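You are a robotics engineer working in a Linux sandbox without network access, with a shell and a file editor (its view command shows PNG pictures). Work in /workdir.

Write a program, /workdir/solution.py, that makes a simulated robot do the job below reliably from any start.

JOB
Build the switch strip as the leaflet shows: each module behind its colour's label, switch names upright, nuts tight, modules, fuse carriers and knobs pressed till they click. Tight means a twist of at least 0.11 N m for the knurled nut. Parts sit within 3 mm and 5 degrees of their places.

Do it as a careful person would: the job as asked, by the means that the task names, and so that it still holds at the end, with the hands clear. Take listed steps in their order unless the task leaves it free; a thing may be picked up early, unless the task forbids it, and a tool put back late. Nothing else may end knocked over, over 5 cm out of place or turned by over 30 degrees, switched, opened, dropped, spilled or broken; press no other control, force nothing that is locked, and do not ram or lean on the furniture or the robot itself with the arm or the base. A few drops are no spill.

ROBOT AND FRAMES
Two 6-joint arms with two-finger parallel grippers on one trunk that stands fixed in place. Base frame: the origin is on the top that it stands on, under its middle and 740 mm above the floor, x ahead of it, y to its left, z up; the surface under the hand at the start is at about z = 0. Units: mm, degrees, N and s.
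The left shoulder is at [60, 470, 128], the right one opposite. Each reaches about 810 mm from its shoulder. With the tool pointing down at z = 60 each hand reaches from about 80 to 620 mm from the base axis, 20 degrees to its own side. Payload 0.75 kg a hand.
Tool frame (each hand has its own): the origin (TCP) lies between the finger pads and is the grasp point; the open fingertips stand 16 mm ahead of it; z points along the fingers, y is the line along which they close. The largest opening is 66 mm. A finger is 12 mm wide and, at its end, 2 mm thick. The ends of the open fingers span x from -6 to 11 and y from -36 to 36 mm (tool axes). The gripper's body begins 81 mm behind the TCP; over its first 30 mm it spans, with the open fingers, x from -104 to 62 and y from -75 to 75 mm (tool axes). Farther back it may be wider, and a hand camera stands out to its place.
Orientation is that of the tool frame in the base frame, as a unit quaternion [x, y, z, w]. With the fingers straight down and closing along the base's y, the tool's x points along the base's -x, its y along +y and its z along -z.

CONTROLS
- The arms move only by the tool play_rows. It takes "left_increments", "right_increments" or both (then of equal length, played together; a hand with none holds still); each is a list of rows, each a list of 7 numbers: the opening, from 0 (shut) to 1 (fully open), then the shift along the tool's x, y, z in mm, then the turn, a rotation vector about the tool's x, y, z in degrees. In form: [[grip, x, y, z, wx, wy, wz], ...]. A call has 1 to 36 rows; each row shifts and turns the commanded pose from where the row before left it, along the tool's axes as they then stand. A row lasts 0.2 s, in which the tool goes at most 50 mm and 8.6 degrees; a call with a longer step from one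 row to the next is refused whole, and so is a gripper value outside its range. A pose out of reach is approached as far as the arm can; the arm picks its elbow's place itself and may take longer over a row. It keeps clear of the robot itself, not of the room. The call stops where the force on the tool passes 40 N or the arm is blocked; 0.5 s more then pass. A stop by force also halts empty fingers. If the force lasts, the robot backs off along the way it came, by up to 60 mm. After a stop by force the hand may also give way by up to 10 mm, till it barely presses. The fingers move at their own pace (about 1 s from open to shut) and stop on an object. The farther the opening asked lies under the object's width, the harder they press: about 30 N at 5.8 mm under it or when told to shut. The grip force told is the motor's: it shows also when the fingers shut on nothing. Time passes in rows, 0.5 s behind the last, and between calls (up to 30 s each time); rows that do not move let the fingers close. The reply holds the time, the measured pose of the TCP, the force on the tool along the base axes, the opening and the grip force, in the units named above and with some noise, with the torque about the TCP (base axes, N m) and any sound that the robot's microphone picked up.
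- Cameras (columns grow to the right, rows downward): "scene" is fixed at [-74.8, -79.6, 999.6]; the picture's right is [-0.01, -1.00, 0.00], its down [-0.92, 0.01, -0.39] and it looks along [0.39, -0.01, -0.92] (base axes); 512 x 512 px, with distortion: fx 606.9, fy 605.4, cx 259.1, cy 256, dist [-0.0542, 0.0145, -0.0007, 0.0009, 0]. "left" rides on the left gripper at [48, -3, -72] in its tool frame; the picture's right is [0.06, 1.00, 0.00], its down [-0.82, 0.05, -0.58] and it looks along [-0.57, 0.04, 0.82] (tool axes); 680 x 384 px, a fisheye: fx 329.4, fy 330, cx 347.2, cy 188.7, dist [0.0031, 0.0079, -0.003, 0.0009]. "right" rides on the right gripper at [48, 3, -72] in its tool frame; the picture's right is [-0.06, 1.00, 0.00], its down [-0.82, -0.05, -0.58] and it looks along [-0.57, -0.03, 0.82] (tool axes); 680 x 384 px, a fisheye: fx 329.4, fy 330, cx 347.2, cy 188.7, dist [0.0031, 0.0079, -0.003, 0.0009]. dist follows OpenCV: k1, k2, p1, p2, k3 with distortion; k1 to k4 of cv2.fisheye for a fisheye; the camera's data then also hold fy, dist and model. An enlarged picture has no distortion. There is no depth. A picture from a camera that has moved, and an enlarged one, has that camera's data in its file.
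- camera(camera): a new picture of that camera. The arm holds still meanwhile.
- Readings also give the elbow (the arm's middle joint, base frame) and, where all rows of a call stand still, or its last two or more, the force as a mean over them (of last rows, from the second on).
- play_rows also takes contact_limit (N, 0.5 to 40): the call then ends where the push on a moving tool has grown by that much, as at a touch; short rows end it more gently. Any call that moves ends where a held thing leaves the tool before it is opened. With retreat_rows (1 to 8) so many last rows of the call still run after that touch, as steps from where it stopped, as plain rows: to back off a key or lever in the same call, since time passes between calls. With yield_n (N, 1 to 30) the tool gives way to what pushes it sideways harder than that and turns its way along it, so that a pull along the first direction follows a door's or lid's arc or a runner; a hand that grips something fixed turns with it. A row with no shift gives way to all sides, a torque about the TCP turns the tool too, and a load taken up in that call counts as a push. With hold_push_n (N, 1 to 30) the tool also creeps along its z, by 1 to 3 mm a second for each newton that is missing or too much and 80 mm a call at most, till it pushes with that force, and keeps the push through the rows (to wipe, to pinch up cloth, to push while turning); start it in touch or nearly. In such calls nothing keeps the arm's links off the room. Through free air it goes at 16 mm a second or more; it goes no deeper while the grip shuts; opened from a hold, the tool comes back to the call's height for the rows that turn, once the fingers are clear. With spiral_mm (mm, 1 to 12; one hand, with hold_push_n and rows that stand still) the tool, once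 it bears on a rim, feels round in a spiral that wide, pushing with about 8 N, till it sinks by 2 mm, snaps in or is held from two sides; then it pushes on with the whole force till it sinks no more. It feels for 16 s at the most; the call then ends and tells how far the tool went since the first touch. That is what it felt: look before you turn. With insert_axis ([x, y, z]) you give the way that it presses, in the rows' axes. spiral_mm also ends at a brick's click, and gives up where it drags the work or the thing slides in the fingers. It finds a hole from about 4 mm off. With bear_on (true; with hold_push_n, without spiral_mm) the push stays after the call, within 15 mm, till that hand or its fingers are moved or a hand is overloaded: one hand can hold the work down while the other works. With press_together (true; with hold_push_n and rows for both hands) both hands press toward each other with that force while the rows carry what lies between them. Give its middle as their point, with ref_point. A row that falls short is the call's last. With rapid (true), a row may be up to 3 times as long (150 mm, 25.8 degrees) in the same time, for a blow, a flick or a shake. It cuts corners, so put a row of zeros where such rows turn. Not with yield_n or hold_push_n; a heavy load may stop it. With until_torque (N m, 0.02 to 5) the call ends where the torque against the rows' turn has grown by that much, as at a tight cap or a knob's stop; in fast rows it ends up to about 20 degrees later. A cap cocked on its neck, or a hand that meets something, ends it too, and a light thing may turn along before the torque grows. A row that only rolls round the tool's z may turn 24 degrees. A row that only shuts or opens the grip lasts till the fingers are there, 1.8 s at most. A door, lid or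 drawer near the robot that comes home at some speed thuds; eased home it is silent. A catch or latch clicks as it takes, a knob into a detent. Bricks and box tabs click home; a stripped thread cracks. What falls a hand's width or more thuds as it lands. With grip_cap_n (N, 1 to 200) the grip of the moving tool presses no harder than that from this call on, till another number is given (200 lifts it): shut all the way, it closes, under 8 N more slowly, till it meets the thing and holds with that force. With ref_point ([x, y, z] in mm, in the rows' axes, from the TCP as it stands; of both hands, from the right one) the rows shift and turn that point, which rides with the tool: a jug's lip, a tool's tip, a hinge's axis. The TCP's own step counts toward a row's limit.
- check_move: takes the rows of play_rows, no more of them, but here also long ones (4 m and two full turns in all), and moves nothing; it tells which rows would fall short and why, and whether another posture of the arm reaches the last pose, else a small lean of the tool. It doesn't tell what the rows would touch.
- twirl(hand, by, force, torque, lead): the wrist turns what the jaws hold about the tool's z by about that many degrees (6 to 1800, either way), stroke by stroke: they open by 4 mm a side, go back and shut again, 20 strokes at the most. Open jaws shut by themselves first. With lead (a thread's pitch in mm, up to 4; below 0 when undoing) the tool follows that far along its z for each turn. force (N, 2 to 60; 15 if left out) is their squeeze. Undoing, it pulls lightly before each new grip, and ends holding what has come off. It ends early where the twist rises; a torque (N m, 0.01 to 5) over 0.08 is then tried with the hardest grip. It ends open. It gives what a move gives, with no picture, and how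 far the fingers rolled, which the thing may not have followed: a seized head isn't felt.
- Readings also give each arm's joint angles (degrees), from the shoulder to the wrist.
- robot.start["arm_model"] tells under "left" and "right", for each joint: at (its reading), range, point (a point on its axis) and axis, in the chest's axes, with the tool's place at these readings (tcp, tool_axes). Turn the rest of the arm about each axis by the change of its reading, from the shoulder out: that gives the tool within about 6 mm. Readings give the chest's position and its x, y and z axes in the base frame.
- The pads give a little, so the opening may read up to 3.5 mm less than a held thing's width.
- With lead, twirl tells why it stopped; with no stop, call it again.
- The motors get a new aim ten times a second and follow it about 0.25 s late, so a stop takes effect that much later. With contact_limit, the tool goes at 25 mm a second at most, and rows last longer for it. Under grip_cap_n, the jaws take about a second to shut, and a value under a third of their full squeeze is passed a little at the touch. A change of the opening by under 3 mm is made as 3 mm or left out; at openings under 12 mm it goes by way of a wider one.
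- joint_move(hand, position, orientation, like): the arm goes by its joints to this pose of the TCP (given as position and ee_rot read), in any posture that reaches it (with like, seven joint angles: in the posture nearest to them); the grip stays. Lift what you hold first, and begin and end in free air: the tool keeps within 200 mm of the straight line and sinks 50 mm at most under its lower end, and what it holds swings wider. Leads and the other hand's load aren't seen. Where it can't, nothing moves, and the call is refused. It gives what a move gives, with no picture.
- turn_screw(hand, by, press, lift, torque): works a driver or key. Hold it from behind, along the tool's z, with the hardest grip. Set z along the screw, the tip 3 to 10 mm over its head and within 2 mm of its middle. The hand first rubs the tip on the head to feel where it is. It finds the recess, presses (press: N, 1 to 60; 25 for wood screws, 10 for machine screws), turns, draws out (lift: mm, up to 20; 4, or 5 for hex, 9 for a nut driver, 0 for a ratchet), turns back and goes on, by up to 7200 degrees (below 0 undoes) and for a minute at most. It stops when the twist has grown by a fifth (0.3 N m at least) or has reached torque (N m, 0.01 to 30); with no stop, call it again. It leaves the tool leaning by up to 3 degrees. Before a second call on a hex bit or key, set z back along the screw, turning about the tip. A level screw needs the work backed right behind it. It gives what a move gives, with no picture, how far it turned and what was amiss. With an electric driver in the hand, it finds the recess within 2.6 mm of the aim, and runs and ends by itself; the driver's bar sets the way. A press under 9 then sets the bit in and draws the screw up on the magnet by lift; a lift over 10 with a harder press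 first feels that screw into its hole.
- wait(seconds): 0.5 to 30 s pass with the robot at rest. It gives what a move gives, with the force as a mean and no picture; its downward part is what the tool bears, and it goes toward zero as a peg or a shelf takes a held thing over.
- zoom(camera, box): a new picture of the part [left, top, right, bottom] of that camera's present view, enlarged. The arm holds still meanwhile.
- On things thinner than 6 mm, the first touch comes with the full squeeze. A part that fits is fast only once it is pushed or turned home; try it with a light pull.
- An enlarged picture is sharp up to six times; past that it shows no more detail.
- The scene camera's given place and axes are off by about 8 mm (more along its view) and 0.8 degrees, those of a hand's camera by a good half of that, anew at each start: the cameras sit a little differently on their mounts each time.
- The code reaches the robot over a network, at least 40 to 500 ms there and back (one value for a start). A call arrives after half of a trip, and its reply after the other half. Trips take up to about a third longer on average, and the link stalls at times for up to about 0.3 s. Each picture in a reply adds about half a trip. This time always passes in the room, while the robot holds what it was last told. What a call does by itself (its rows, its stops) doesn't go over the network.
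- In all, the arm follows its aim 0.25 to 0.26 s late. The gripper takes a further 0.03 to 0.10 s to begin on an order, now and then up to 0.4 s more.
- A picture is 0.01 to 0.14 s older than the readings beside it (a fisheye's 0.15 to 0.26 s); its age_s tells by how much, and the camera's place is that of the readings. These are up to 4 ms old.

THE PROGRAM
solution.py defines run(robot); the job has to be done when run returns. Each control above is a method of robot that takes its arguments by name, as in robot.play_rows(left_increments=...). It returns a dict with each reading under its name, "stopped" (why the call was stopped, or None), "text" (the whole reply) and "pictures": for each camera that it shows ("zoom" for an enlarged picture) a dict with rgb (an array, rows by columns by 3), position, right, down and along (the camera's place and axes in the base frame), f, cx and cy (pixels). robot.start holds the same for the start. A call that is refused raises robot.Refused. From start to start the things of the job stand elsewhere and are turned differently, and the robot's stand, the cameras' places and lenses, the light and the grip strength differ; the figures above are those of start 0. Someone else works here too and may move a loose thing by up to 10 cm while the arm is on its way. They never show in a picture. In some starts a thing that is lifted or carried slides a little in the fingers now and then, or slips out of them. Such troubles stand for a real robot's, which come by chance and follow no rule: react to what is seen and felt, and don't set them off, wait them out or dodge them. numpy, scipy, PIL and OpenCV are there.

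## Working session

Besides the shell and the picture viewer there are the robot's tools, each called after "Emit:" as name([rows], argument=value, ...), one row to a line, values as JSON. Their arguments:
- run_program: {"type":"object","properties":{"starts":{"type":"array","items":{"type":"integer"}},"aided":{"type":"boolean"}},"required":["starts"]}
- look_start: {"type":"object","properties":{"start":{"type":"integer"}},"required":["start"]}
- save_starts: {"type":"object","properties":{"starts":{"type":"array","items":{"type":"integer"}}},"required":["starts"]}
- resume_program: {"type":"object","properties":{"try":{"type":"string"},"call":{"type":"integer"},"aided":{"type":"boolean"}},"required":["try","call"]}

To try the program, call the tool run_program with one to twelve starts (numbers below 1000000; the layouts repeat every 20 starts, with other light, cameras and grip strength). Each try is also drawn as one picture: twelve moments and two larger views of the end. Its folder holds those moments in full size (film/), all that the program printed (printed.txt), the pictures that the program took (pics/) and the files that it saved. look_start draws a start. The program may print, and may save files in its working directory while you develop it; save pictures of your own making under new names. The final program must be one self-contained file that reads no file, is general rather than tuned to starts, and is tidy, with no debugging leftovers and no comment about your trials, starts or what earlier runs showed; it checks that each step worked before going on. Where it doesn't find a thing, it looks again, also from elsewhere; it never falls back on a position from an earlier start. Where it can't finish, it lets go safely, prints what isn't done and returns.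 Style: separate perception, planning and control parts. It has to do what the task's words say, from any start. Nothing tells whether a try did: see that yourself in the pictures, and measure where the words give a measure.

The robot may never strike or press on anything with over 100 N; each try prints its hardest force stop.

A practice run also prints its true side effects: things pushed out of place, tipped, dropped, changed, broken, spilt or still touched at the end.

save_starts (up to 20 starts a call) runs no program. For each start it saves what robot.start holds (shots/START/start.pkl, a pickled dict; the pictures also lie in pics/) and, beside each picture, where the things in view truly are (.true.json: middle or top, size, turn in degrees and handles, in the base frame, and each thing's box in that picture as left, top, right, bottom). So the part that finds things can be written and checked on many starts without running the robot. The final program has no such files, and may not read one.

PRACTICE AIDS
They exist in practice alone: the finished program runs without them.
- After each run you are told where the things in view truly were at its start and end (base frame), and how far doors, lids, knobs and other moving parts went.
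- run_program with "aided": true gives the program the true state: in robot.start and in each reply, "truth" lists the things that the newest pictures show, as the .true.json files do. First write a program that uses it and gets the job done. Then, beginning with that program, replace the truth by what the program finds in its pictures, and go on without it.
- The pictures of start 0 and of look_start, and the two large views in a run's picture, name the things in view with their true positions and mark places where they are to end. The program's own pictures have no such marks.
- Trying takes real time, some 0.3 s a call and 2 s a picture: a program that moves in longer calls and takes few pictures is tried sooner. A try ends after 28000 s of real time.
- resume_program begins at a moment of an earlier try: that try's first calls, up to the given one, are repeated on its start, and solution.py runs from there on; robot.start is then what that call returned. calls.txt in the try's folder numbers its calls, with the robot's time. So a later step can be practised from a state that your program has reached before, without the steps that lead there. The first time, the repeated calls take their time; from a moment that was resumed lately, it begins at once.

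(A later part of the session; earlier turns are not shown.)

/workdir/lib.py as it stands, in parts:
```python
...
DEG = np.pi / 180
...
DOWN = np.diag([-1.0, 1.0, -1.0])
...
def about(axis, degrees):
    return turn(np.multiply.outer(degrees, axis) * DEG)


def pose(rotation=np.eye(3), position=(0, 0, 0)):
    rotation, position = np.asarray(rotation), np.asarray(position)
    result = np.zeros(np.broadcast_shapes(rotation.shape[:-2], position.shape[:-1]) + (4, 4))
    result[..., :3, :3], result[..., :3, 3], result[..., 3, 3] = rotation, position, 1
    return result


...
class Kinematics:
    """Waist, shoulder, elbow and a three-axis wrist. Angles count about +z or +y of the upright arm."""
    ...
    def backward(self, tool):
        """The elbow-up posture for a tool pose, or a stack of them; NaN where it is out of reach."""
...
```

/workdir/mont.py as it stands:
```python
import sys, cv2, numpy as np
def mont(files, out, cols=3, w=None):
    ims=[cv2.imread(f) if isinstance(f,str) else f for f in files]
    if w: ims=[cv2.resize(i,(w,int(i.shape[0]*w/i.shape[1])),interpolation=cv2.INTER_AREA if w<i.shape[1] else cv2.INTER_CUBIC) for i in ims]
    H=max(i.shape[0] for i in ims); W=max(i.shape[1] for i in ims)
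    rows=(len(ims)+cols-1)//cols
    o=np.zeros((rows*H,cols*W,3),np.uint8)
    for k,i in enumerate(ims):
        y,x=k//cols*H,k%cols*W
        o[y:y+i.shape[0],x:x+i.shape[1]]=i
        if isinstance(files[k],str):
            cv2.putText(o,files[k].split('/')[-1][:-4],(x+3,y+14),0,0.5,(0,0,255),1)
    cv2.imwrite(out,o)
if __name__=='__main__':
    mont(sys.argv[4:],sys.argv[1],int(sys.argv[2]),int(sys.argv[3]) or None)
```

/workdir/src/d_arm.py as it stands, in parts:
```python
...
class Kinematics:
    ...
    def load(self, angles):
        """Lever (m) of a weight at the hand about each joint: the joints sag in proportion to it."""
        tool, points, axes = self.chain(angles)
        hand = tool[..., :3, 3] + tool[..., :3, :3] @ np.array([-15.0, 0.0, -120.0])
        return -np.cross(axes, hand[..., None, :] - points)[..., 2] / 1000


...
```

```bash
cd /workdir && cat src/a_geometry.py src/b_kit.py src/c_perception.py
```

```text
"""Builds the switch strip that the leaflet shows.

Each arm is first calibrated against the screwed-down frame. The hand cameras then find the parts by
matching solid models to the pictures, and every part goes through the same cycle: look, turn it upright
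or pass it to the other arm if need be, grip, line up by sight, press home, check.

Sections: geometry, the kit, perception, the arm's model, planning, control, the job.
Units are mm, N and radians; a pose is a 4 x 4 matrix in the base frame unless its name says otherwise.
"""
import itertools
from dataclasses import dataclass, field

import cv2
import numpy as np
from scipy.optimize import linear_sum_assignment
from scipy.spatial import ConvexHull
from scipy.spatial.transform import Rotation

# ======================================================================================================
# Geometry
# ======================================================================================================

DEG = np.pi / 180
X, Y, Z = np.eye(3)
DOWN = np.diag([-1.0, 1.0, -1.0])


def turn(vector):
    """Rotation matrix of a rotation vector, or a stack of them."""
    return Rotation.from_rotvec(vector).as_matrix()


def turn_vector(rotation):
    return Rotation.from_matrix(rotation).as_rotvec()


def about(axis, degrees):
    return turn(np.multiply.outer(degrees, axis) * DEG)


def pose(rotation=np.eye(3), position=(0, 0, 0)):
    rotation, position = np.asarray(rotation), np.asarray(position)
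    result = np.zeros(np.broadcast_shapes(rotation.shape[:-2], position.shape[:-1]) + (4, 4))
    result[..., :3, :3], result[..., :3, 3], result[..., 3, 3] = rotation, position, 1
    return result


def shift(x=0.0, y=0.0, z=0.0):
    return pose(position=(x, y, z))


def inverse(frame):
    return pose(frame[:3, :3].T, -frame[:3, :3].T @ frame[:3, 3])


def apply(frame, points):
    return np.asarray(points) @ np.swapaxes(frame[..., :3, :3], -1, -2) + (
        frame[:3, 3] if frame.ndim == 2 else frame[..., None, :3, 3])


def offset(frame, other):
    """Shift and turn (six numbers, in the axes of frame) that lead from frame to other."""
    step = inverse(frame) @ other
    return np.r_[step[:3, 3], turn_vector(step[:3, :3])]


def nudge(frame, step):
    return frame @ pose(turn(step[3:]), step[:3])


def between(start, end, count):
    """Poses at even steps on the straight way from start (left out) to end."""
    share = np.arange(1, count + 1)[:, None] / count
    swing = turn_vector(end[:3, :3] @ start[:3, :3].T)
    return pose(turn(share * swing) @ start[:3, :3], start[:3, 3] + share * (end[:3, 3] - start[:3, 3]))


def heading(frame):
    """Direction of the frame's x axis seen from above, in degrees."""
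    return np.arctan2(frame[1, 0], frame[0, 0]) / DEG


def norm(vectors):
    return np.linalg.norm(vectors, axis=-1)


def block(width, length, bottom, top, x=0.0, y=0.0):
    return np.array([[x + i * width / 2, y + j * length / 2, z]
                     for i in (-1, 1) for j in (-1, 1) for z in (bottom, top)])


def rings(*levels, sides=24):
    """Corners of a body of revolution given as (radius, height) pairs."""
    angle = np.arange(sides) * 2 * np.pi / sides
    return np.vstack([np.c_[r * np.cos(angle), r * np.sin(angle), np.full(sides, z)] for r, z in levels])


class Solid:
    """A convex body, less some convex hollows that do not overlap each other."""

    def __init__(self, corners, hollows=(), crease=50):
        self.corners = np.array(corners, float)
        self.hollows = list(hollows)
        hull = ConvexHull(self.corners)
        normals = hull.equations[:, :3]
        self.planes = np.unique(hull.equations.round(6), axis=0)
        self.edges = []
        for face, (triangle, neighbours) in enumerate(zip(hull.simplices, hull.neighbors)):
            for k, other in enumerate(neighbours):
                flatness = normals[face] @ normals[other]
                if face < other and flatness < 1 - 1e-6:
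                    a, b = self.corners[np.delete(triangle, k)]
                    self.edges.append((a, b, normals[face], normals[other], flatness < np.cos(crease * DEG)))

    def distance(self, points):
        """How far points lie outside (never more than the true distance); negative inside."""
        return (points @ self.planes[:, :3].T + self.planes[:, 3]).max(-1)

    def span(self, eye, rays):
        slope = rays @ self.planes[:, :3].T
        slope = np.where(np.abs(slope) < 1e-9, 1e-9, slope)
        reach = -(self.planes[:, :3] @ eye + self.planes[:, 3]) / slope
        return np.where(slope < 0, reach, -np.inf).max(1), np.where(slope > 0, reach, np.inf).min(1)

    def crossed(self, eye, rays):
        """Share of each ray from the eye that runs through material."""
        near, far = self.span(eye, rays)
        near, far = np.maximum(near, 0), np.minimum(far, 1)
        share = np.maximum(far - near, 0)
        if share.any():
            for hollow in self.hollows:
                first, last = hollow.span(eye, rays)
                share -= np.maximum(np.minimum(far, last) - np.maximum(near, first), 0)
        return share


class Shape:
    """Solids with points strewn along those of their edges that a picture can show."""

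    def __init__(self, solids, spacing=1.5, shows=None, markings=()):
        self.solids = solids
        self.corners = np.vstack([solid.corners for solid in solids])
        self.low, self.high = self.corners.min(0), self.corners.max(0)
        bodies = solids + [hollow for solid in solids for hollow in solid.hollows] + list(markings)
        samples = []
        for a, b, left, right, crease in (edge for body in bodies for edge in body.edges):
            count = max(1, round(norm(b - a) / spacing))
            for share in (np.arange(count) + 0.5) / count:
                point = a + (b - a) * share
                if shows is None or shows(point):
                    samples.append((point, (b - a) / norm(b - a), left, right, crease))
        self.points, self.tangents, self.left, self.right, self.crease = map(np.array, zip(*samples))

    def hides(self, eye, points):
        rays = points - eye
        least = 0.15 / norm(rays)
        return np.any([solid.crossed(eye, rays) > least for solid in self.solids], axis=0)

    def seen_from(self, eye):
        """Indices of the points that lie on a visible crease or outline."""
        sight = eye - self.points
        outline = ((sight * self.left).sum(1) > 0) != ((sight * self.right).sum(1) > 0)
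        index = np.flatnonzero(self.crease | outline)
        return index[~self.hides(eye, self.points[index])]


# ======================================================================================================
# The kit
# ======================================================================================================

POCKETS = (-130, -84, -56, -28, 0, 28, 56, 84, 130)
FRAME_TOP, POCKET_FLOOR, MODULE_TOP, FASCIA_TOP = 30.0, 8.0, 40.0, 43.0


def frame_shape():
    pockets = [Solid(block(24.6, 40.6, POCKET_FLOOR, FRAME_TOP, x)) for x in POCKETS]
    contacts = [Solid(block(12, 4, POCKET_FLOOR, POCKET_FLOOR + 0.15, x, y)) for x in POCKETS for y in (-11, 11)]
    return Shape([Solid(block(304, 56, 0, FRAME_TOP), pockets)], 3.0, markings=contacts,
                 shows=lambda p: p[2] > FRAME_TOP - 0.01 or abs(p[2] - POCKET_FLOOR - 0.15) < 0.01)


FRAME = frame_shape()


# ======================================================================================================
# Perception
# ======================================================================================================


def camera_pose(picture):
    axes = np.array([picture["right"], picture["down"], picture["along"]]).T
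    return pose(Rotation.from_matrix(axes).as_matrix(), picture["position"])


@dataclass
class Match:
    """A shape fitted to a picture."""
    seen: np.ndarray          # its pose in the camera's frame
    support: float = 0.0      # share of its visible edge points that lie on an edge of the picture
    count: int = 0            # number of those points
    information: np.ndarray = field(default_factory=lambda: np.eye(6) * 1e-6)


class View:
    """An enlarged (pinhole) picture, the true pose of its camera and the things known to be in the way."""

    def __init__(self, picture, camera, blockers=()):
        self.camera = camera
        self.blockers = list(blockers)
        self.focal = picture["f"]
        self.centre = np.array([picture["cx"], picture["cy"]]) - 0.5
        rgb = picture["rgb"].astype(np.float32)
        self.image = cv2.GaussianBlur(rgb, (0, 0), 1.0)
        self.linear = cv2.GaussianBlur((rgb / 255) ** 2.2, (0, 0), 1.0)
        self.size = np.array(rgb.shape[1::-1])
        self._grains = {}

    def pixels(self, points):
        """Picture coordinates of points given in the camera's frame."""
        return self.focal * points[..., :2] / np.maximum(points[..., 2:], 1e-3) + self.centre

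    def on_plane(self, pixels, height):
        """Where the lines of sight through pixels meet the level plane at a height."""
        pixels = np.asarray(pixels, float)
        rays = np.concatenate([(pixels - self.centre) / self.focal, np.ones(pixels.shape[:-1] + (1,))], -1)
        rays = rays @ self.camera[:3, :3].T
        eye = self.camera[:3, 3]
        return eye + rays * (height - eye[2]) / np.minimum(rays[..., 2:], -1e-3)

    @staticmethod
    def sample(image, pixels):
        flat = pixels.reshape(-1, pixels.shape[-2], 2).astype(np.float32)
        values = cv2.remap(image, flat, None, cv2.INTER_LINEAR)
        return values.reshape(pixels.shape[:-1] + image.shape[2:])

    def shows(self, points, border=4):
        """Which points (camera frame) lie in the picture with no blocker before them."""
        pixels = self.pixels(points)
        free = (pixels > border).all(1) & (pixels < self.size - 1 - border).all(1) & (points[:, 2] > 10)
        for shape, seen in self.blockers:
            if free.any():
                back = inverse(seen)
                free[free] = ~shape.hides(back[:3, 3], apply(back, points[free]))
        return free

    def edge_points(self, shape, seen):
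        """The shape's visible edge points: their indices, pixels and the edges' normals in the picture."""
        index = shape.seen_from(inverse(seen)[:3, 3])
        index = index[self.shows(apply(seen, shape.points[index]))]
        points = apply(seen, shape.points[index])
        pixels = self.pixels(points)
        along = self.pixels(points + 0.1 * shape.tangents[index] @ seen[:3, :3].T) - pixels
        broadside = norm(along) > 0.02 * self.focal / points[:, 2]
        along = along[broadside] / norm(along[broadside])[:, None]
        return index[broadside], pixels[broadside], along[:, ::-1] * (-1, 1)

    def _slopes(self, image, pixels, normals, steps):
        line = pixels[:, None] + normals[:, None] * steps[..., None]
        side = normals[:, None, ::-1] * (1.5, -1.5)
        profile = sum(self.sample(image, line + k * side) for k in (-1, 0, 1))
        return norm(profile[:, 2:] - profile[:, :-2]) / 6

    def nearest_edges(self, pixels, normals, reach):
        """Distance along each normal to the likeliest edge within reach, and that edge's strength."""
        def summit(a, b, c):
            return np.clip(0.5 * (a - c) / np.minimum(a - 2 * b + c, -1e-6), -1, 1)

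        steps = np.arange(-reach - 2, reach + 3)
        slope = self._slopes(self.image, pixels, normals, steps)
        inner, steps = slope[:, 1:-1], steps[2:-2]
        merit = np.where((inner >= slope[:, :-2]) & (inner > slope[:, 2:]), np.minimum(inner, 12 + 0.1 * inner), 0)
        merit = merit * np.exp(-0.5 * (steps / (0.6 * reach)) ** 2)
        rows, best = np.arange(len(pixels)), merit.argmax(1)
        distance = steps[best] + summit(*(slope[rows, best + k] for k in range(3)))
        if reach <= 3:
            # A lens blurs light, not pixel values: only in linear light does an edge keep its place.
            fine = self._slopes(self.linear, pixels, normals, distance[:, None] + np.arange(-2, 3))
            distance = distance + summit(*np.log(fine + 1e-6).T)
        return distance, np.where(merit.max(1) > 0, inner[rows, best], 0)

    def fit(self, shape, seen, spread, reaches=(10, 7, 5, 3, 2, 2), prior=None):
        """Draws a shape onto the picture's edges. spread: how far (mm, degrees; along and about the shape's
        axes) it is expected to lie from prior, which is where it starts unless given."""
        prior = seen if prior is None else prior
        stiffness = (np.asarray(spread, float) * (1, 1, 1, DEG, DEG, DEG)) ** -2
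        for reach in reaches:
            index, pixels, normals = self.edge_points(shape, seen)
            if len(index) < 12:
                return Match(seen)
            distance, strength = self.nearest_edges(pixels, normals, reach)
            targets, own = pixels + normals * distance[:, None], shape.points[index]
            trust = np.clip((strength - 1.5) / 6, 0, 1)
            for tolerance in (0.5, 0.3, 0.2):
                points = apply(seen, own)
                misses = ((targets - self.pixels(points)) * normals).sum(1)
                pull = np.c_[normals, -(normals * points[:, :2]).sum(1) / points[:, 2]] * self.focal / points[:, 2:]
                pull = pull @ seen[:3, :3]
                jacobian = np.c_[pull, np.cross(own, pull)]
                weights = trust / (1 + (misses / (reach * tolerance)) ** 2) ** 2 * 4 / reach ** 2
                information = jacobian.T @ (jacobian * weights[:, None])
                gradient = jacobian.T @ (weights * misses) + stiffness * offset(seen, prior)
                seen = nudge(seen, np.linalg.solve(information + np.diag(stiffness), gradient))
        support = (trust * np.exp(-0.5 * (misses / 0.9) ** 2)).mean()
        return Match(seen, float(support), len(index), information + np.eye(6) * 1e-6)

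    def grain(self, blur):
        """Direction of the picture's edges, as the cosine and sine of twice its angle, spread by blur."""
        if blur not in self._grains:
            gx = cv2.Sobel(self.image, -1, 1, 0, scale=1 / 8)
            gy = cv2.Sobel(self.image, -1, 0, 1, scale=1 / 8)
            xx, yy, xy = (gx * gx).sum(2), (gy * gy).sum(2), (gx * gy).sum(2)
            self._grains[blur] = cv2.GaussianBlur(
                np.dstack([xx - yy, 2 * xy]) / (xx + yy + 50)[..., None], (0, 0), blur)
        return self._grains[blur]

    def scan(self, shape, seen, trials, blur, most=200):
        """How well the edges that the shape shows at pose seen line up with the picture's at each trial."""
        index = shape.seen_from(inverse(seen)[:3, 3])
        index = index[np.linspace(0, len(index) - 1, min(most, len(index))).astype(int)]
        own, tangents = shape.points[index].astype(np.float32), shape.tangents[index].astype(np.float32)
        scores = []
        for first in range(0, len(trials), 2000):
            batch = trials[first:first + 2000].astype(np.float32)
            points = apply(batch, own)
            along = tangents @ np.swapaxes(batch[:, :3, :3], 1, 2)
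            u = along[..., 0] * points[..., 2] - points[..., 0] * along[..., 2]
            v = along[..., 1] * points[..., 2] - points[..., 1] * along[..., 2]
            grain = self.sample(self.grain(blur), self.pixels(points))
            agreement = (grain[..., 0] * (v * v - u * u) - grain[..., 1] * 2 * u * v) / (u * u + v * v + 1e-9)
            scores.append(agreement.mean(1))
        return np.concatenate(scores)


def best_apart(scores, places, count):
    """Indices of the best scores whose places (scaled) lie at least 1 apart."""
    scores, chosen = scores.copy(), []
    while len(chosen) < count and scores.max() > -np.inf:
        chosen.append(scores.argmax())
        scores[norm(places - places[chosen[-1]]) < 1] = -np.inf
    return chosen


def find_long_part(view, shape, xs, ys, headings, spread, tries=12):
    """Searches the table for the frame or the fascia, whose windows repeat: the best of several fits."""
    places = np.array(list(itertools.product(xs, ys, headings)), float)
    trials = inverse(view.camera) @ pose(about(Z, places[:, 2]), places * (1, 1, 0))
    scores = view.scan(shape, trials[len(trials) // 2], trials, 3.5)
    best = max((view.fit(shape, trials[k], spread, (12, 10, 8, 5, 3, 2))
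                for k in best_apart(scores, places / (10, 10, 5), tries)),
               key=lambda match: (match.support - 0.5) * match.count)
    return view.fit(shape, best.seen, spread, (6, 5, 4, 3, 3, 2, 2))
```

```bash
cd /workdir && cat src/d_arm.py src/f_control.py src/dev.py e2.py
```

```text
# ======================================================================================================
# The arm's model
# ======================================================================================================

JOINTS = [0, 1, 3, 4, 5, 6]


class Kinematics:
    """Waist, shoulder, elbow and a three-axis wrist. Angles count about +z or +y of the upright arm."""

    def __init__(self, model, chest):
        points = np.array(model["point"])[JOINTS]
        axes = np.array(model["axis"])[JOINTS]
        side = np.sign(axes[0, 2])
        self.signs = np.array([side, 1, 1, side, 1, side])
        self.limits = np.sort(np.array(model["range"])[JOINTS] * self.signs[:, None], axis=1) * DEG
        self.shoulder = points[1] + np.round(chest)
        angles = self.angles(model["at"])
        upper = (points[2] - points[1]) @ turn(Z * angles[0]) @ turn(Y * angles[1])
        self.upper = upper * (1, 0, 1)
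        self.forearm = norm(points[4] - points[2])
        self.hand = norm(np.array(model["tcp"]) - points[4])

    def angles(self, reading):
        return np.array(reading)[JOINTS] * self.signs * DEG

    def chain(self, angles):
        """Tool pose, and a point on each joint's axis with that axis. Takes a stack of postures too."""
        angles = np.asarray(angles)
        rotation = np.eye(3)
        point = np.broadcast_to(self.shoulder, angles.shape[:-1] + (3,))
        links = (0 * Z, self.upper, 0 * Z, self.forearm * Z, 0 * Z, self.hand * Z)
        points, axes = [], []
        for joint, (axis, link) in enumerate(zip((Z, Y, Y, Z, Y, Z), links)):
            rotation = rotation @ turn(angles[..., joint, None] * axis)
            points.append(point)
            axes.append(rotation @ axis)
            point = point + rotation @ link
        return pose(rotation, point), np.stack(points, -2), np.stack(axes, -2)

    def forward(self, angles):
        return self.chain(angles)[0]

    def backward(self, tool):
        """The elbow-up posture for a tool pose, or a stack of them; NaN where it is out of reach."""
        x, y, z = np.moveaxis(tool[..., :3, 3] - self.hand * tool[..., :3, 2] - self.shoulder, -1, 0)
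        radius, upper = np.hypot(x, y), norm(self.upper)
        span, crook = np.hypot(radius, z), np.arctan2(self.upper[0], self.upper[2])
        cosine = (span ** 2 - upper ** 2 - self.forearm ** 2) / (2 * upper * self.forearm)
        bend = np.arccos(np.clip(cosine, -1, 1))
        lean = np.arctan2(radius, z) - np.arctan2(self.forearm * np.sin(bend), upper + self.forearm * np.cos(bend))
        waist = np.arctan2(y, x)
        forearm = turn(np.multiply.outer(waist, Z)) @ turn(np.multiply.outer(lean + bend, Y))
        wrist = np.swapaxes(forearm, -1, -2) @ tool[..., :3, :3]
        angles = np.stack([waist, lean - crook, bend + crook,
                           np.arctan2(wrist[..., 1, 2], wrist[..., 0, 2]),
                           np.arccos(np.clip(wrist[..., 2, 2], -1, 1)),
                           np.arctan2(wrist[..., 2, 1], -wrist[..., 2, 0])], -1)
        return np.where(cosine[..., None] < 1, angles, np.nan)

    def load(self, angles):
        """Lever (m) of a weight at the hand about each joint: the joints sag in proportion to it."""
        tool, points, axes = self.chain(angles)
        hand = tool[..., :3, 3] + tool[..., :3, :3] @ np.array([-15.0, 0.0, -120.0])
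        return -np.cross(axes, hand[..., None, :] - points)[..., 2] / 1000


class ArmModel:
    """Where an arm and its camera truly are for given motor angles."""

    # Prior spread of the unknowns: zero error and sag of each joint, shift and turn of the camera.
    SPREAD = np.r_[np.array([0.3, 0.6, 0.6, 4, 4, 4]) * DEG, np.array([0.01, 1, 1, 3, 3, 0.01]) * DEG,
                   4, 4, 4, np.full(3, 0.35 * DEG)]

    def __init__(self, kinematics, stated_mount):
        self.kinematics = kinematics
        self.stated_mount = stated_mount
        self.errors = np.zeros(len(self.SPREAD))

    @property
    def mount(self):
        """Pose of the camera in the tool frame."""
        return nudge(self.stated_mount, self.errors[12:])

    def true_angles(self, motors):
        return motors + self.errors[:6] + self.errors[6:12] * self.kinematics.load(motors)

    def tool(self, motors):
        return self.kinematics.forward(self.true_angles(motors))

    def motors(self, tool):
        """Motor angles that put the tool at a pose, or at each of a stack; NaN where none do."""
        angles = self.kinematics.backward(tool) - self.errors[:6]
        return angles - self.errors[6:12] * self.kinematics.load(np.nan_to_num(angles))


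class Calibration:
    """Least-squares estimate of both arms' errors and the frame's place from sightings of the frame."""

    PLACE_SPREAD = np.r_[100, 100, 0.7, 0.05 * DEG, 0.05 * DEG, 20 * DEG]
    ARM_NOISE = np.r_[0.3, 0.3, 0.3, np.full(3, 0.08 * DEG)]

    def __init__(self, models):
        self.models = list(models)
        self.level_guess = None
        self.place_error = np.zeros(6)
        self.sightings = []
        self.mount_sightings = []

    @property
    def frame(self):
        return nudge(self.level_guess, self.place_error)

    def add_frame(self, model, motors, match):
        """match: the frame as fitted in a picture taken at these motor angles."""
        if self.level_guess is None:
            seen = model.tool(motors) @ model.mount @ match.seen
            self.level_guess = pose(about(Z, heading(seen)), (*seen[:2, 3], 0))
        carry = self._carry(inverse(match.seen))
        covariance = np.linalg.inv(match.information) + carry @ np.diag(self.ARM_NOISE ** 2) @ carry.T
        self.sightings.append((model, motors, match.seen, np.linalg.inv(covariance)))
        self._solve()

    def add_fingers(self, model, match):
        """match: the tool frame as fitted to the fingers in a picture."""
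        covariance = np.linalg.inv(match.information) + np.diag(np.r_[np.full(3, 0.1), np.full(3, 0.1 * DEG)] ** 2)
        self.mount_sightings.append((model, match.seen, np.linalg.inv(covariance)))
        if self.sightings:
            self._solve()

    @staticmethod
    def _carry(frame):
        """Turns a small motion given in the axes of frame into one in the axes that frame is given in."""
        rotation, position = frame[:3, :3], frame[:3, 3]
        return np.block([[rotation, np.cross(position, rotation.T).T], [np.zeros((3, 3)), rotation]])

    def _solve(self):
        size = len(ArmModel.SPREAD)
        prior = np.diag(np.concatenate([ArmModel.SPREAD] * len(self.models) + [self.PLACE_SPREAD]) ** -2.0)
        for _ in range(3):
            values = np.concatenate([model.errors for model in self.models] + [self.place_error])
            normal, gradient = prior.copy(), -prior @ values
            for model, slopes, placed, error, weight in self._equations():
                jacobian = np.zeros((6, len(values)))
                first = self.models.index(model) * size
                jacobian[:, first:first + size] = slopes
                jacobian[:, -6:] = -np.eye(6) * placed
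                weight = weight / max(1.0, np.sqrt(error @ weight @ error) / 5)
                normal += jacobian.T @ weight @ jacobian
                gradient += jacobian.T @ weight @ error
            values += np.linalg.solve(normal, gradient)
            for k, model in enumerate(self.models):
                model.errors = values[k * size:(k + 1) * size]
            self.place_error = values[-6:]

    def _equations(self):
        for model, motors, seen, weight in self.sightings:
            tool, points, axes = model.kinematics.chain(model.true_angles(motors))
            placed = tool @ model.mount @ seen
            joints = self._carry(inverse(placed)) @ np.c_[np.cross(points, axes), axes].T
            slopes = np.c_[joints, joints * model.kinematics.load(motors), self._carry(inverse(seen))]
            yield model, slopes, True, offset(placed, self.frame), weight
        for model, seen, weight in self.mount_sightings:
            slopes = np.c_[np.zeros((6, 12)), self._carry(inverse(seen))]
            yield model, slopes, False, offset(model.mount @ seen, np.eye(4)), weight


# ======================================================================================================
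# Control
# ======================================================================================================

FULL_OPENING = 66.0


class Interrupted(Exception):
    """A step did not go as planned; the job looks again and retries."""


class Arm:
    """One arm with its gripper and camera.

    A joint only moves once its command leads it by the width of its friction, so the arm keeps track of
    that lead and reverses it ahead of each change of direction.
    """

    FRICTION = np.array([0.28, 0.62, 0.48, 0.25, 0.2, 0.36]) * DEG

    def __init__(self, robot, side):
        self.robot, self.side = robot, side
        start = robot.start
        self.kinematics = Kinematics(start["arm_model"][side], start["chest position"])
        self.friction = self.FRICTION.copy()
        self.lead = np.zeros(6)
        self.grip = FULL_OPENING
        self._read(start)
        self.lens = start["pictures"][side]
        self.model = ArmModel(self.kinematics, inverse(self.kinematics.forward(self.motors)) @ camera_pose(self.lens))

    @property
    def tool(self):
        return self.model.tool(self.motors)

    def _read(self, reply):
        side = self.side
        self.reply = reply
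        self.opening = reply[f"{side}_opening"]
        self.force = np.array(reply[f"{side}_ft_force"])
        coarse = self.kinematics.angles(reply[f"{side}_joint angles"])
        tool, points, axes = self.kinematics.chain(coarse)
        # Joint angles come rounded to a millimetre's worth; the position's reading is ten times finer.
        slopes = np.cross(axes, tool[:3, 3] - points).T
        miss = np.array(reply[f"{side}_position"]) - tool[:3, 3]
        self.motors = coarse + slopes.T @ np.linalg.solve(slopes @ slopes.T + 1e4 * np.eye(3), miss)

    def _play(self, commands, **options):
        """Sends commanded postures as rows, the first one counted from the command that stands."""
        for first in range(0, len(commands), 36):
            batch = commands[first:first + 36]
            before, lead_before = self.motors, self.lead
            poses = self.kinematics.forward(np.vstack([before + lead_before, batch]))
            steps = [offset(a, b) / (1, 1, 1, DEG, DEG, DEG) for a, b in zip(poses, poses[1:])]
            rows = [[self.grip / FULL_OPENING, *map(float, step)] for step in steps]
            self._read(self.robot.play_rows(**{f"{self.side}_increments": rows}, **options))
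            self.lead = batch[-1] - self.motors
            if self.reply["stopped"]:
                self.lead = np.zeros(6)
                raise Interrupted(self.reply["stopped"])

    def follow(self, postures, rest=1, **options):
        """Moves through postures, one to a row, and rests for some rows at the last."""
        before, lead_before = self.motors, self.lead
        leads, lead, anchor = [], self.lead, self.motors
        sense = np.zeros(6)
        for posture in postures:
            moving = np.abs(posture - anchor) > self.friction / 20
            sense = np.where(moving, np.sign(posture - anchor), sense)
            lead = np.where(moving, sense * self.friction, lead)
            anchor = np.where(moving, posture, anchor)
            leads.append(lead)
        commands = list(np.array(postures) + leads)
        self._play(np.array(commands + commands[-1:] * rest), **options)
        self.trace = (before, lead_before, postures[-1], lead, self.motors, self.lead)
        # A joint that has followed leads by its friction, whatever the bookkeeping had made of it.
        followed = sense * (self.motors - before) > self.friction / 8
        self.lead = np.where(followed, sense * self.friction, np.clip(self.lead, -self.friction, self.friction))

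    def posture(self, tool):
        motors = self.model.motors(tool)
        if np.isnan(motors).any():
            raise Interrupted("out of reach")
        return motors

    def swing(self, target, pace=30.0, **options):
        """Moves all joints evenly to a posture."""
        probe = self.kinematics.forward(np.linspace(self.motors, target, 13))
        steps = np.array([offset(a, b) for a, b in zip(probe, probe[1:])])
        count = int(12 * max(norm(steps[:, :3]).max() / pace, norm(steps[:, 3:]).max() / (6.5 * DEG))) + 1
        self.follow(np.linspace(self.motors, target, count + 1)[1:], **options)

    def line(self, tool, pace=15.0, **options):
        """Moves the tool straight to a pose, by at most pace mm a row."""
        step = offset(self.tool, tool)
        count = int(max(norm(step[:3]) / pace, norm(step[3:]) / (6 * DEG))) + 1
        self.follow(self.posture(between(self.tool, tool, count)), **options)

    def settle(self, tool, within=0.3, tries=4):
        """Corrects by the readings until the tool stands at a pose close by. Tells whether it does."""
        for _ in range(tries + 1):
            miss = offset(self.tool, tool)
            if norm(miss[:3]) < within and norm(miss[3:]) < within * 0.8 * DEG:
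                return True
            if _ < tries:
                self.line(tool, rest=2)
        return False

    def set_grip(self, opening, **options):
        self.grip = float(np.clip(opening, 0, FULL_OPENING))
        self._play(np.array([self.motors + self.lead]), **options)

    def picture(self, centre, half_width):
        """Enlarged picture of the square about a direction (camera frame) that is half_width (tangent) wide."""
        lens = self.lens
        middle = np.array(centre[:2]) / centre[2]
        corners = middle + half_width * np.array([[-1, -1], [1, -1], [-1, 1], [1, 1]])
        radius = norm(corners)
        angle = np.arctan(radius)
        bent = angle * (1 + sum(k * angle ** (2 * n + 2) for n, k in enumerate(lens["dist"])))
        pixels = corners * (bent / radius)[:, None] * (lens["f"], lens["fy"]) + (lens["cx"], lens["cy"])
        size = lens["rgb"].shape[1::-1]
        box = np.r_[np.maximum(pixels.min(0), 0), np.minimum(pixels.max(0), size)]
        return self.zoom(box)

    def zoom(self, box):
        picture = self.robot.zoom(camera=self.side, box=[int(round(b)) for b in box])["pictures"]["zoom"]
        return picture




# ---- development logging
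import pickle, time, traceback
np.set_printoptions(precision=2, suppress=True, linewidth=170)
LOG = []
class Logged:
    def __init__(self, robot):
        self._r = robot; self.start = robot.start; self.Refused = robot.Refused
        LOG.append(('start', None, robot.start))
    def __getattr__(self, name):
        f = getattr(self._r, name)
        def call(**kw):
            try:
                r = f(**kw)
            except self.Refused as e:
                LOG.append((name, kw, dict(refused=str(e)))); raise
            lite = dict(r); lite['pictures'] = {c: {k: v for k, v in p.items() if k != 'rgb'} for c, p in r['pictures'].items()}
            LOG.append((name, kw, lite))
            return r
        return call
NOTES = []
def note(*a): NOTES.append((len(LOG) - 1,) + a)
_run = run
def run(robot):
    t = time.process_time()
    try:
        _run(Logged(robot))
    except Exception:
        print(traceback.format_exc())
    pickle.dump((LOG, NOTES), open('log.pkl', 'wb'))
    print('cpu %.0f' % (time.process_time() - t), '.' * 10)
def run(robot):
    arms={h:Arm(robot,h) for h in('left','right')}
    cal=Calibration([a.model for a in arms.values()])
    def park(a): a.swing(a.posture(pose(DOWN,[300,480 if a.side=='left' else -480,250])))
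    def snap(a,tag,box=(130,0,560,300)):
        p=a.zoom(box); v=View(p,a.tool@a.model.mount); note('pic',tag,a.side,a.motors,a.opening); return v
    park(arms['left'])
    for h in ('right','left'):
        a=arms[h]; sg=1 if h=='left' else -1
        a.swing(a.posture(pose(DOWN@about(Y,10),[320,-60,260])),rest=2)
        v=snap(a,'first')
        if h=='right': m=find_long_part(v,FRAME,np.arange(220,460,4),np.arange(-260,120,4),np.arange(-108,-71,3),(20,20,20,5,5,5))
        else:
            f=cal.frame; m=find_long_part(v,FRAME,f[0,3]+np.arange(-48,49,4),f[1,3]+np.arange(-48,49,4),heading(f)+np.arange(-6,7,3),(20,20,20,5,5,5))
        print(h,'first',m.support,m.count); cal.add_frame(a.model,a.motors,m)
        for yaw,ty,tx,along,z in ((sg*-90,0,0,-sg*40,130),(sg*-150,10,sg*20,-sg*80,170),(sg*90*.8,0,0,-sg*110,140),(0,25,0,-sg*70,150),(sg*-60,-25,0,-sg*60,170)):
            R=about(Z,yaw)@DOWN@about(Y,ty)@about(X,tx); C=R@a.model.mount[:3,:3]; ray=C@[0,-.33,1]
            aim=apply(cal.frame,[along,0,30]); eye=aim-ray*(z+72-30)/-ray[2]
            T=pose(R,eye-R@a.model.mount[:3,3]); q=a.model.motors(T)
            if np.isnan(q).any() or (np.abs(q)[[3,5]]>170*DEG).any() or q[4]>122*DEG: print('skip',yaw,q/DEG); continue
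            a.swing(q,rest=2); v=snap(a,'cal')
            f=cal.frame; m=find_long_part(v,FRAME,f[0,3]+np.arange(-20,21,4),f[1,3]+np.arange(-20,21,4),heading(f)+np.arange(-3,4,3),(20,20,20,5,5,5),5)
            e=offset(v.camera@m.seen,f)/(1,1,1,DEG,DEG,DEG); cal.add_frame(a.model,a.motors,m)
            print(h,round(m.support,2),m.count,e,offset(a.tool@a.model.mount@m.seen,cal.frame)/(1,1,1,DEG,DEG,DEG))
        print(a.model.errors[:12]/DEG,a.model.errors[12:15],a.model.errors[15:]/DEG,cal.frame[:3,3],heading(cal.frame))
        yc=-300 if h=='right' else 170
        for x in (440,290,140):
            T=pose(DOWN@about(Y,10),[x,yc,300]); q=a.model.motors(T)
            if np.isnan(q).any() or q[4]>122*DEG: print('skip survey',x,q/DEG); T=pose(DOWN@about(Y,10),[x-20,yc+sg*60,250]); q=a.model.motors(T)
            a.swing(q,rest=2); snap(a,'survey')
        if robot.start['truth'][0]['centre'][0] in (446,368,454,437):
            T=pose(DOWN,[200,sg*330,140]); a.swing(a.posture(T))
            for g in (66,48,30,12):
                a.set_grip(g); a.set_grip(g); snap(a,'fingers'); snap(a,'fingertips',(200,60,500,260))
            a.set_grip(66)
            rng=np.random.default_rng(0); T=pose(DOWN,[300,sg*100,110]); a.swing(a.posture(T))
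            for k in range(8):
                T=nudge(T,rng.normal(size=6)*(1,1,1,.3*DEG,.3*DEG,.3*DEG)*(3 if k%2 else .7))
                for i in range(4):
                    a.line(T,rest=2); note('servo',h,k,i,a.trace,offset(a.tool,T))
        park(a)
    note('cal',{h:(a.model.errors,a.model.stated_mount) for h,a in arms.items()},cal.frame)
```

View /workdir/start0/pics/000_scene.png

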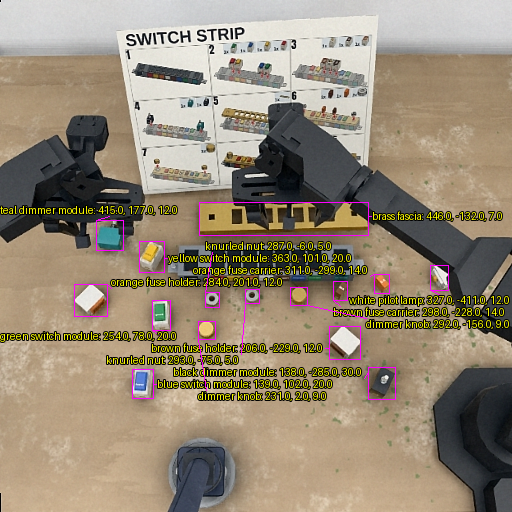

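```bash
cd /workdir && ls runs runs/006_start0 shots/0 shots/0/pics; cat tmp/p.py tmp/g.py; cat vis.py | sed -n 1,200p | grep -n "def \|class "; python3 -c "
import json
t=json.load(open('shots/0/pics/000_scene.true.json'))
print(json.dumps(t)[:3500])"
```

```text
runs:
002_start1
003_start0
004_start0
004_start6
004_start8
005_start4
006_start0
006_start4

runs/006_start0:
calls.txt
film
film.png
log.pkl
pics
printed.txt
solution.py

shots/0:
pics
start.pkl

shots/0/pics:
000_left.json
000_left.png
000_left.true.json
000_right.json
000_right.png
000_right.true.json
000_scene.json
000_scene.png
000_scene.true.json
import sys; sys.path.insert(0,'.'); sys.path.insert(0,'tmp')
from dims import *
from g import loadpic
from mont import mont
import glob,json,re
def body(W=24,L=40,H=32,c=1.2,ch=1.5):
    return Solid(np.r_[boxpts(W,L,ch,H),boxpts(W-2*c,L-2*c,0,0)[::2]],crease=50)
def switch(W=24,L=40,H=32,c=1.2,ch=1.5,bw=18,bl=30,bh=4,rw=15,rl=27,rh=7,ra=7,rt=6):
    r=xf(pose(rx(ra),[0,0,H+rh]),boxpts(rw,rl,-rt,0))
    return Shape([body(W,L,H,c,ch),Solid(boxpts(bw,bl,H,H+bh)),Solid(r)],1.)
def lamp(W=24,L=40,H=32,c=1.2,ch=1.5,bw=18,bl=30,bh=4,r0=5.5,r1=4,h0=2.5,h1=4):
    return Shape([body(W,L,H,c,ch),Solid(boxpts(bw,bl,H,H+bh)),Solid(np.r_[ring(r0,H+bh),ring(r0,H+bh+h0),ring(r1,H+bh+h1)])],1.)
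def holder(W=24,L=40,H=32,c=1.2,ch=1.5,bw=18,bl=30,bh=4,pw=11.6,pl=23.6):
    return Shape([body(W,L,H,c,ch),Solid(boxpts(bw,bl,H,H+bh),[Solid(boxpts(pw,pl,H,H+bh))])],1.)
def dimmer(W=24,L=40,H=32,c=1.2,ch=1.5,rb=4.8,hb=13,rs=3,hs=27):
    return Shape([body(W,L,H,c,ch),Solid(np.r_[ring(rb,H),ring(rb,H+hb)]),Solid(np.r_[ring(rs,H+hb),ring(rs,H+hs)])],1.)
def carrier(W=11,L=23,H=27,c=.8,ch=1.): return Shape([body(W,L,H,c,ch)],1.)
def nut(r=11.2,ri=5,H=10): return Shape([Solid(np.r_[ring(r,0),ring(r,H)],[Solid(np.r_[ring(ri,0),ring(ri,H)])])],1.)
def knob(r=13.2,rt=11.7,h=16.5,H=18): return Shape([Solid(np.r_[ring(r,0),ring(r,h),ring(rt,H)])],1.)
MK=dict(switch=switch,lamp=lamp,holder=holder,dimmer=dimmer,carrier=carrier,nut=nut,knob=knob)
if __name__=='__main__':
  data={k:[] for k in MK}; SH={k:f() for k,f in MK.items()}
  for st in (8,6,0):
    names=[l for l in open(f'runs/004_start{st}/printed.txt')]
    for l,f in zip(names,sorted(glob.glob(f'runs/004_start{st}/pics/*_zoom.png'))):
        m=re.match(r'(.*?) (-?\d+\.0) (\d+) ',l); n,yaw,tilt=m[1],float(m[2]),int(m[3]); k=[k for k in MK if k in n][0]
        v=View(loadpic(f),blur=1.5); sh=SH[k]; G=grain(v,4); h=sh.P[:,2].max(); w=sh.P[:,0].max()
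        ray=v.T[:3,:3]@np.r_[(np.array([256,256])-v.c)/v.f,1]; zc=w if tilt else h/2; c=v.T[:3,3]+ray*(zc-v.T[2,3])/ray[2]
        best=[]
        for a in ([0] if not tilt else [0,90,180,270]):
          for side in ([0] if not tilt else [90,-90]):
            W=pose(rz(yaw+a)@ry(side),c)@pose(p=[0,0,-h/2]); M=inv(v.T)@W
            d=np.array([[x,y,0] for x in np.arange(-30,30,.7) for y in np.arange(-30,30,.7)]); mv=np.tile(np.eye(4),(len(d),1,1)); mv[:,:3,3]=d
            sc=scan(v,G,sh,M,mv); M2,s,i=fit(v,sh,mv[sc.argmax()]@M,(3,3,3,1,1,1),(10,8,5,3)); best.append((s,a,side,M2))
        best.sort(key=lambda b:-b[0])
        if tilt: print(n,yaw,[(round(b[0],2),b[1],b[2]) for b in best[:3]])
        data[k].append([v,best[0][3]])
  import inspect; ims=[]
  for k,f in MK.items():
    th={n:p.default for n,p in inspect.signature(f).parameters.items()}
    fix={'L'} if 'L' in th else {'H'}
    print(k); th=refine(f,th,data[k],[n for n in th if n not in fix|{'rt' if k=='switch' else ''}],6,(6,4,3))
    for d in data[k][:2]: ims.append(draw(d[0],[(f(**th),d[1])]))
  mont(ims,'tmp/a.png',5,380)
import sys; sys.path.insert(0,'.')
from vis import *
import json
def loadpic(f):
    p=json.load(open(f[:-4]+'.json')); p['rgb']=cv2.imread(f)[:,:,::-1].copy()
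    for k in('position','right','down','along'): p[k]=np.array(p[k])
    return p
if __name__=='__main__':
  S=strip_shape(); F=fascia_shape(); out=[]
  v=View(loadpic('runs/003_start0/pics/011_zoom.png'))
  for sh,c in ((S,(353,-97)),(F,(446,-132))):
    best=None
    for dx in (-12,-6,0,6,12):
      for dy in (-12,-6,0,6,12):
        M,s,i=fit(v,sh,inv(v.T)@pose(rz(-89.5),[c[0]+dx,c[1]+dy,0]),(20,20,8,1,1,5))
        if best is None or s>best[1]: best=M,s
    W=v.T@best[0]; print(best[1],W[:3,3],np.degrees(logr(W[:3,:3]))); out.append((sh,best[0]))
  cv2.imwrite('tmp/a.png',draw(v,out,2.5)[480:])
3:class Solid:
5:    def __init__(s,pts,hollows=(),crease=35):
13:    def span(s,o,d):
17:    def thickness(s,o,d):
22:def boxpts(sx,sy,z0,z1,x=0,y=0):
24:def ring(r,z,n=24):
26:class Shape:
27:    def __init__(s,solids,step=2.,keep=None,lines=()):
36:    def hides(s,eye,X):
40:    def seen(s,eye):
44:def xf(T,X): return X@T[:3,:3].T+T[:3,3]
46:class View:
47:    def __init__(s,pic,T=None,blur=1.):
51:    def px(s,Xc): return s.f*Xc[...,:2]/np.maximum(Xc[...,2:],1e-3)+s.c
52:    def usable(s,u,m=3):
55:    def sample(s,u,img=None):
57:    def outline(s,shape,M,others=()):
65:    def edges(s,u,n,R):
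78:def fit(v,shape,M,sig=(30,30,30,10,10,10),ranges=(12,8,5,3,2,2),others=(),M0=None):
94:def draw(v,items,scale=1):
101:def strip_shape(step=3.):
105:def fascia_shape(L=304,Wd=56,H=13,sx=19,sy=31,hole=11,t=3,step=3.):
108:def grain(v,blur):
113:def scan(v,G,shape,M,moves,n=250):
123:def finger_mask(v):
128:def find_big(v,sh,W,deg=7,K=12):
{"time_s": 0.0, "things": [{"name": "brass fascia", "centre": [446.0, -132.0, 7.0], "size": [304.0, 56.0, 13.0], "yaw": -89.0, "tilt": 0, "foot_top_z": [0.0, 13.0], "box": [199, 202, 368, 235]}, {"name": "red switch module", "centre": [432.0, -339.0, 20.0], "size": [24.0, 40.0, 41.0], "yaw": -100.0, "tilt": 0, "foot_top_z": [0.0, 41.0]}, {"name": "yellow switch module", "centre": [363.0, 101.0, 20.0], "size": [24.0, 40.0, 41.0], "yaw": -115.0, "tilt": 0, "foot_top_z": [0.0, 41.0], "box": [139, 241, 164, 272]}, {"name": "blue switch module", "centre": [139.0, 102.0, 20.0], "size": [24.0, 40.0, 41.0], "yaw": -93.0, "tilt": 0, "foot_top_z": [0.0, 41.0], "box": [132, 369, 153, 398]}, {"name": "green switch module", "centre": [254.0, 78.0, 20.0], "size": [24.0, 40.0, 41.0], "yaw": -85.0, "tilt": 0, "foot_top_z": [0.0, 41.0], "box": [152, 300, 170, 330]}, {"name": "white pilot lamp", "centre": [327.0, -411.0, 12.0], "size": [24.0, 40.0, 40.0], "yaw": 113.0, "tilt": 90, "foot_top_z": [0.0, 24.0], "box": [430, 265, 448, 290]}, {"name": "orange fuse holder", "centre": [284.0, 201.0, 12.0], "size": [24.0, 40.0, 36.0], "yaw": 50.0, "tilt": 90, "foot_top_z": [0.0, 24.0], "box": [74, 284, 107, 316]}, {"name": "brown fuse holder", "centre": [206.0, -229.0, 12.0], "size": [24.0, 40.0, 36.0], "yaw": -44.0, "tilt": 90, "foot_top_z": [0.0, 24.0], "box": [329, 326, 360, 359]}, {"name": "black dimmer module", "centre": [138.0, -285.0, 30.0], "size": [24.0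, 40.0, 59.0], "yaw": -119.0, "tilt": 0, "foot_top_z": [0.0, 59.0], "box": [368, 367, 395, 399]}, {"name": "teal dimmer module", "centre": [415.0, 177.0, 12.0], "size": [24.0, 40.0, 59.0], "yaw": -7.0, "tilt": 90, "foot_top_z": [0.0, 24.0], "box": [96, 220, 123, 250]}, {"name": "orange fuse carrier", "centre": [311.0, -299.0, 14.0], "size": [11.0, 23.0, 27.0], "yaw": -55.0, "tilt": 0, "foot_top_z": [0.0, 27.0], "box": [374, 274, 389, 293]}, {"name": "brown fuse carrier", "centre": [298.0, -228.0, 14.0], "size": [11.0, 23.0, 27.0], "yaw": -125.0, "tilt": 0, "foot_top_z": [0.0, 27.0], "box": [333, 281, 347, 300]}, {"name": "knurled nut", "centre": [287.0, -6.0, 5.0], "size": [23.0, 23.0, 10.0], "yaw": -113.0, "tilt": 0, "foot_top_z": [0.0, 10.0], "box": [205, 292, 219, 307]}, {"name": "knurled nut", "centre": [293.0, -75.0, 5.0], "size": [23.0, 23.0, 10.0], "yaw": -108.0, "tilt": 0, "foot_top_z": [0.0, 10.0], "box": [245, 289, 259, 303]}, {"name": "dimmer knob", "centre": [292.0, -156.0, 9.0], "size": [27.0, 27.0, 18.0], "yaw": -111.0, "tilt": 0, "foot_top_z": [0.0, 18.0], "box": [290, 287, 307, 305]}, {"name": "dimmer knob", "centre": [231.0, 2.0, 9.0], "size": [27.0, 27.0, 18.0], "yaw": -82.0, "tilt": 0, "foot_top_z": [0.0, 18.0], "box": [198, 321, 215, 339]}]}
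```

```bash
cd /workdir && cat > tmp/r.py <<'E'
import sys; sys.path.insert(0,'.')
from lib import *
import pickle,json
st=pickle.load(open('shots/0/start.pkl','rb'))
K={h:Kinematics(st['arm_model'][h],st['chest position']) for h in('left','right')}
for h,P in(('left',[320,-60]),('left',[300,30]),('right',[320,-60]),('left',[440,170]),('right',[440,-300]),('left',[140,170]),('right',[140,-300])):
  for z in (200,260,300):
    for ty in (10,0,-10):
        print(h,P,z,ty,K[h].backward(pose(DOWN@about(Y,ty),[*P,z]))/DEG)
import glob
for s in range(20):
    t=json.load(open(f'shots/{s}/pics/000_scene.true.json'))['things']
    print(s,[(x['centre'][:2],x['yaw']) for x in t if 'fascia' in x['name']], len(t))
E
python3 tmp/r.py
```

```text
left [320, -60] 200 10 [nan nan nan nan nan nan]
left [320, -60] 200 0 [nan nan nan nan nan nan]
left [320, -60] 200 -10 [nan nan nan nan nan nan]
left [320, -60] 260 10 [nan nan nan nan nan nan]
left [320, -60] 260 0 [nan nan nan nan nan nan]
left [320, -60] 260 -10 [nan nan nan nan nan nan]
left [320, -60] 300 10 [nan nan nan nan nan nan]
left [320, -60] 300 0 [nan nan nan nan nan nan]
left [320, -60] 300 -10 [nan nan nan nan nan nan]
left [300, 30] 200 10 [-58.02  36.16  41.99  -8.86 106.99 -60.24]
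left [300, 30] 200 0 [-61.39  30.73  50.79   0.    98.49 -61.39]
left [300, 30] 200 -10 [-64.99  26.39  58.55   9.05  90.78 -64.52]
left [300, 30] 260 10 [nan nan nan nan nan nan]
left [300, 30] 260 0 [-61.39  38.1   25.71   0.   116.19 -61.39]
left [300, 30] 260 -10 [-64.99  30.24  40.4    9.37 104.91 -62.22]
left [300, 30] 300 10 [nan nan nan nan nan nan]
left [300, 30] 300 0 [nan nan nan nan nan nan]
left [300, 30] 300 -10 [nan nan nan nan nan nan]
right [320, -60] 200 10 [ 54.29  31.69  49.73   8.37 104.3   55.96]
right [320, -60] 200 0 [57.62 26.46 57.86  0.   95.68 57.62]
right [320, -60] 200 -10 [61.21 22.12 65.35 -8.76 87.7  61.19]
right [320, -60] 260 10 [ 54.29  39.72  23.33   9.62 122.46  59.07]
right [320, -60] 260 0 [ 57.62  30.63  39.11   0.   110.26  57.62]
right [320, -60] 260 -10 [ 61.21  24.57  49.85  -8.91 100.6   59.19]
right [320, -60] 300 10 [nan nan nan nan nan nan]
right [320, -60] 300 0 [nan nan nan nan nan nan]
right [320, -60] 300 -10 [ 61.21  30.11  32.28  -9.48 112.48  57.19]
left [440, 170] 200 10 [-35.88  33.82  46.07  -6.15 108.13 -37.39]
left [440, 170] 200 0 [-38.29  26.11  58.43   0.    95.46 -38.29]
left [440, 170] 200 -10 [-40.98  19.77  68.99   6.58  83.7  -41.27]
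left [440, 170] 260 10 [nan nan nan nan nan nan]
left [440, 170] 260 0 [-38.29  30.12  39.98   0.   109.9  -38.29]
left [440, 170] 260 -10 [-40.98  21.68  54.45   6.58  96.25 -39.83]
left [440, 170] 300 10 [nan nan nan nan nan nan]
left [440, 170] 300 0 [nan nan nan nan nan nan]
left [440, 170] 300 -10 [-40.98  25.91  39.5    6.84 106.9  -38.55]
right [440, -300] 200 10 [22.29 17.76 72.02  3.83 99.47 22.62]
right [440, -300] 200 0 [24.1  11.17 80.94  0.   87.89 24.1 ]
right [440, -300] 200 -10 [26.21  5.09 89.65 -4.53 76.31 26.94]
right [440, -300] 260 10 [ 22.29  19.31  58.13   4.07 111.78  23.5 ]
right [440, -300] 260 0 [24.1  12.   68.27  0.   99.73 24.1 ]
right [440, -300] 260 -10 [26.21  5.3  77.9  -4.4  87.81 26.03]
right [440, -300] 300 10 [ 22.29  22.82  44.59   4.44 121.78  24.33]
right [440, -300] 300 0 [ 24.1   14.35  57.02   0.   108.63  24.1 ]
right [440, -300] 300 -10 [26.21  6.92 68.   -4.42 96.08 25.4 ]
left [140, 170] 200 10 [-69.08  -6.84 103.78  -9.35  86.71 -68.24]
left [140, 170] 200 0 [-75.07  -8.9  105.38   0.    83.52 -75.07]
left [140, 170] 200 -10 [-81.41 -10.16 107.26  10.    81.52 -82.77]
left [140, 170] 260 10 [-69.08  -7.08  92.56  -9.43  98.02 -70.11]
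left [140, 170] 260 0 [-75.07  -9.05  94.05   0.    94.99 -75.07]
left [140, 170] 260 -10 [-81.41 -10.42  96.05   9.9   92.82 -80.79]
left [140, 170] 300 10 [-69.08  -5.95  83.61  -9.7  105.73 -71.44]
left [140, 170] 300 0 [-75.07  -7.87  85.08   0.   102.79 -75.07]
left [140, 170] 300 -10 [-81.41  -9.33  87.21  10.06 100.46 -79.44]
right [140, -300] 200 10 [ 56.   -29.14 123.4    8.28  91.36  55.79]
right [140, -300] 200 0 [ 64.8  -32.67 125.13   0.    87.54  64.8 ]
right [140, -300] 200 -10 [ 75.08 -35.11 127.2   -9.69  85.39  75.64]
right [140, -300] 260 10 [ 56.   -28.85 111.72   8.48 102.63  57.46]
right [140, -300] 260 0 [ 64.8  -32.02 113.23   0.    98.79  64.8 ]
right [140, -300] 260 -10 [ 75.08 -34.38 115.26  -9.72  96.42  73.76]
right [140, -300] 300 10 [ 56.   -27.44 102.95   8.81 109.9   58.61]
right [140, -300] 300 0 [ 64.8  -30.39 104.36   0.   106.04  64.8 ]
right [140, -300] 300 -10 [ 75.08 -32.71 106.42  -9.94 103.49  72.52]
0 [([446.0, -132.0], -89.0)] 16
1 [([454.0, -6.0], 88.0)] 16
2 [([437.0, -6.0], -99.0)] 16
3 [([472.0, 59.0], -99.0)] 16
4 [([368.0, -152.0], -90.0)] 16
5 [([375.0, -146.0], -96.0)] 16
6 [([419.0, -285.0], 96.0)] 16
7 [([404.0, 88.0], -89.0)] 16
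8 [([412.0, -386.0], -88.0)] 16
9 [([389.0, -220.0], 93.0)] 16
10 [([382.0, -158.0], 83.0)] 16
11 [([467.0, -112.0], 86.0)] 16
12 [([448.0, 63.0], -85.0)] 16
13 [([410.0, -136.0], -92.0)] 16
14 [([393.0, 94.0], -83.0)] 16
15 [([447.0, -73.0], 94.0)] 16
16 [([405.0, 43.0], -79.0)] 16
17 [([377.0, 59.0], -91.0)] 16
18 [([443.0, 32.0], 93.0)] 16
19 [([449.0, -168.0], -75.0)] 16
```

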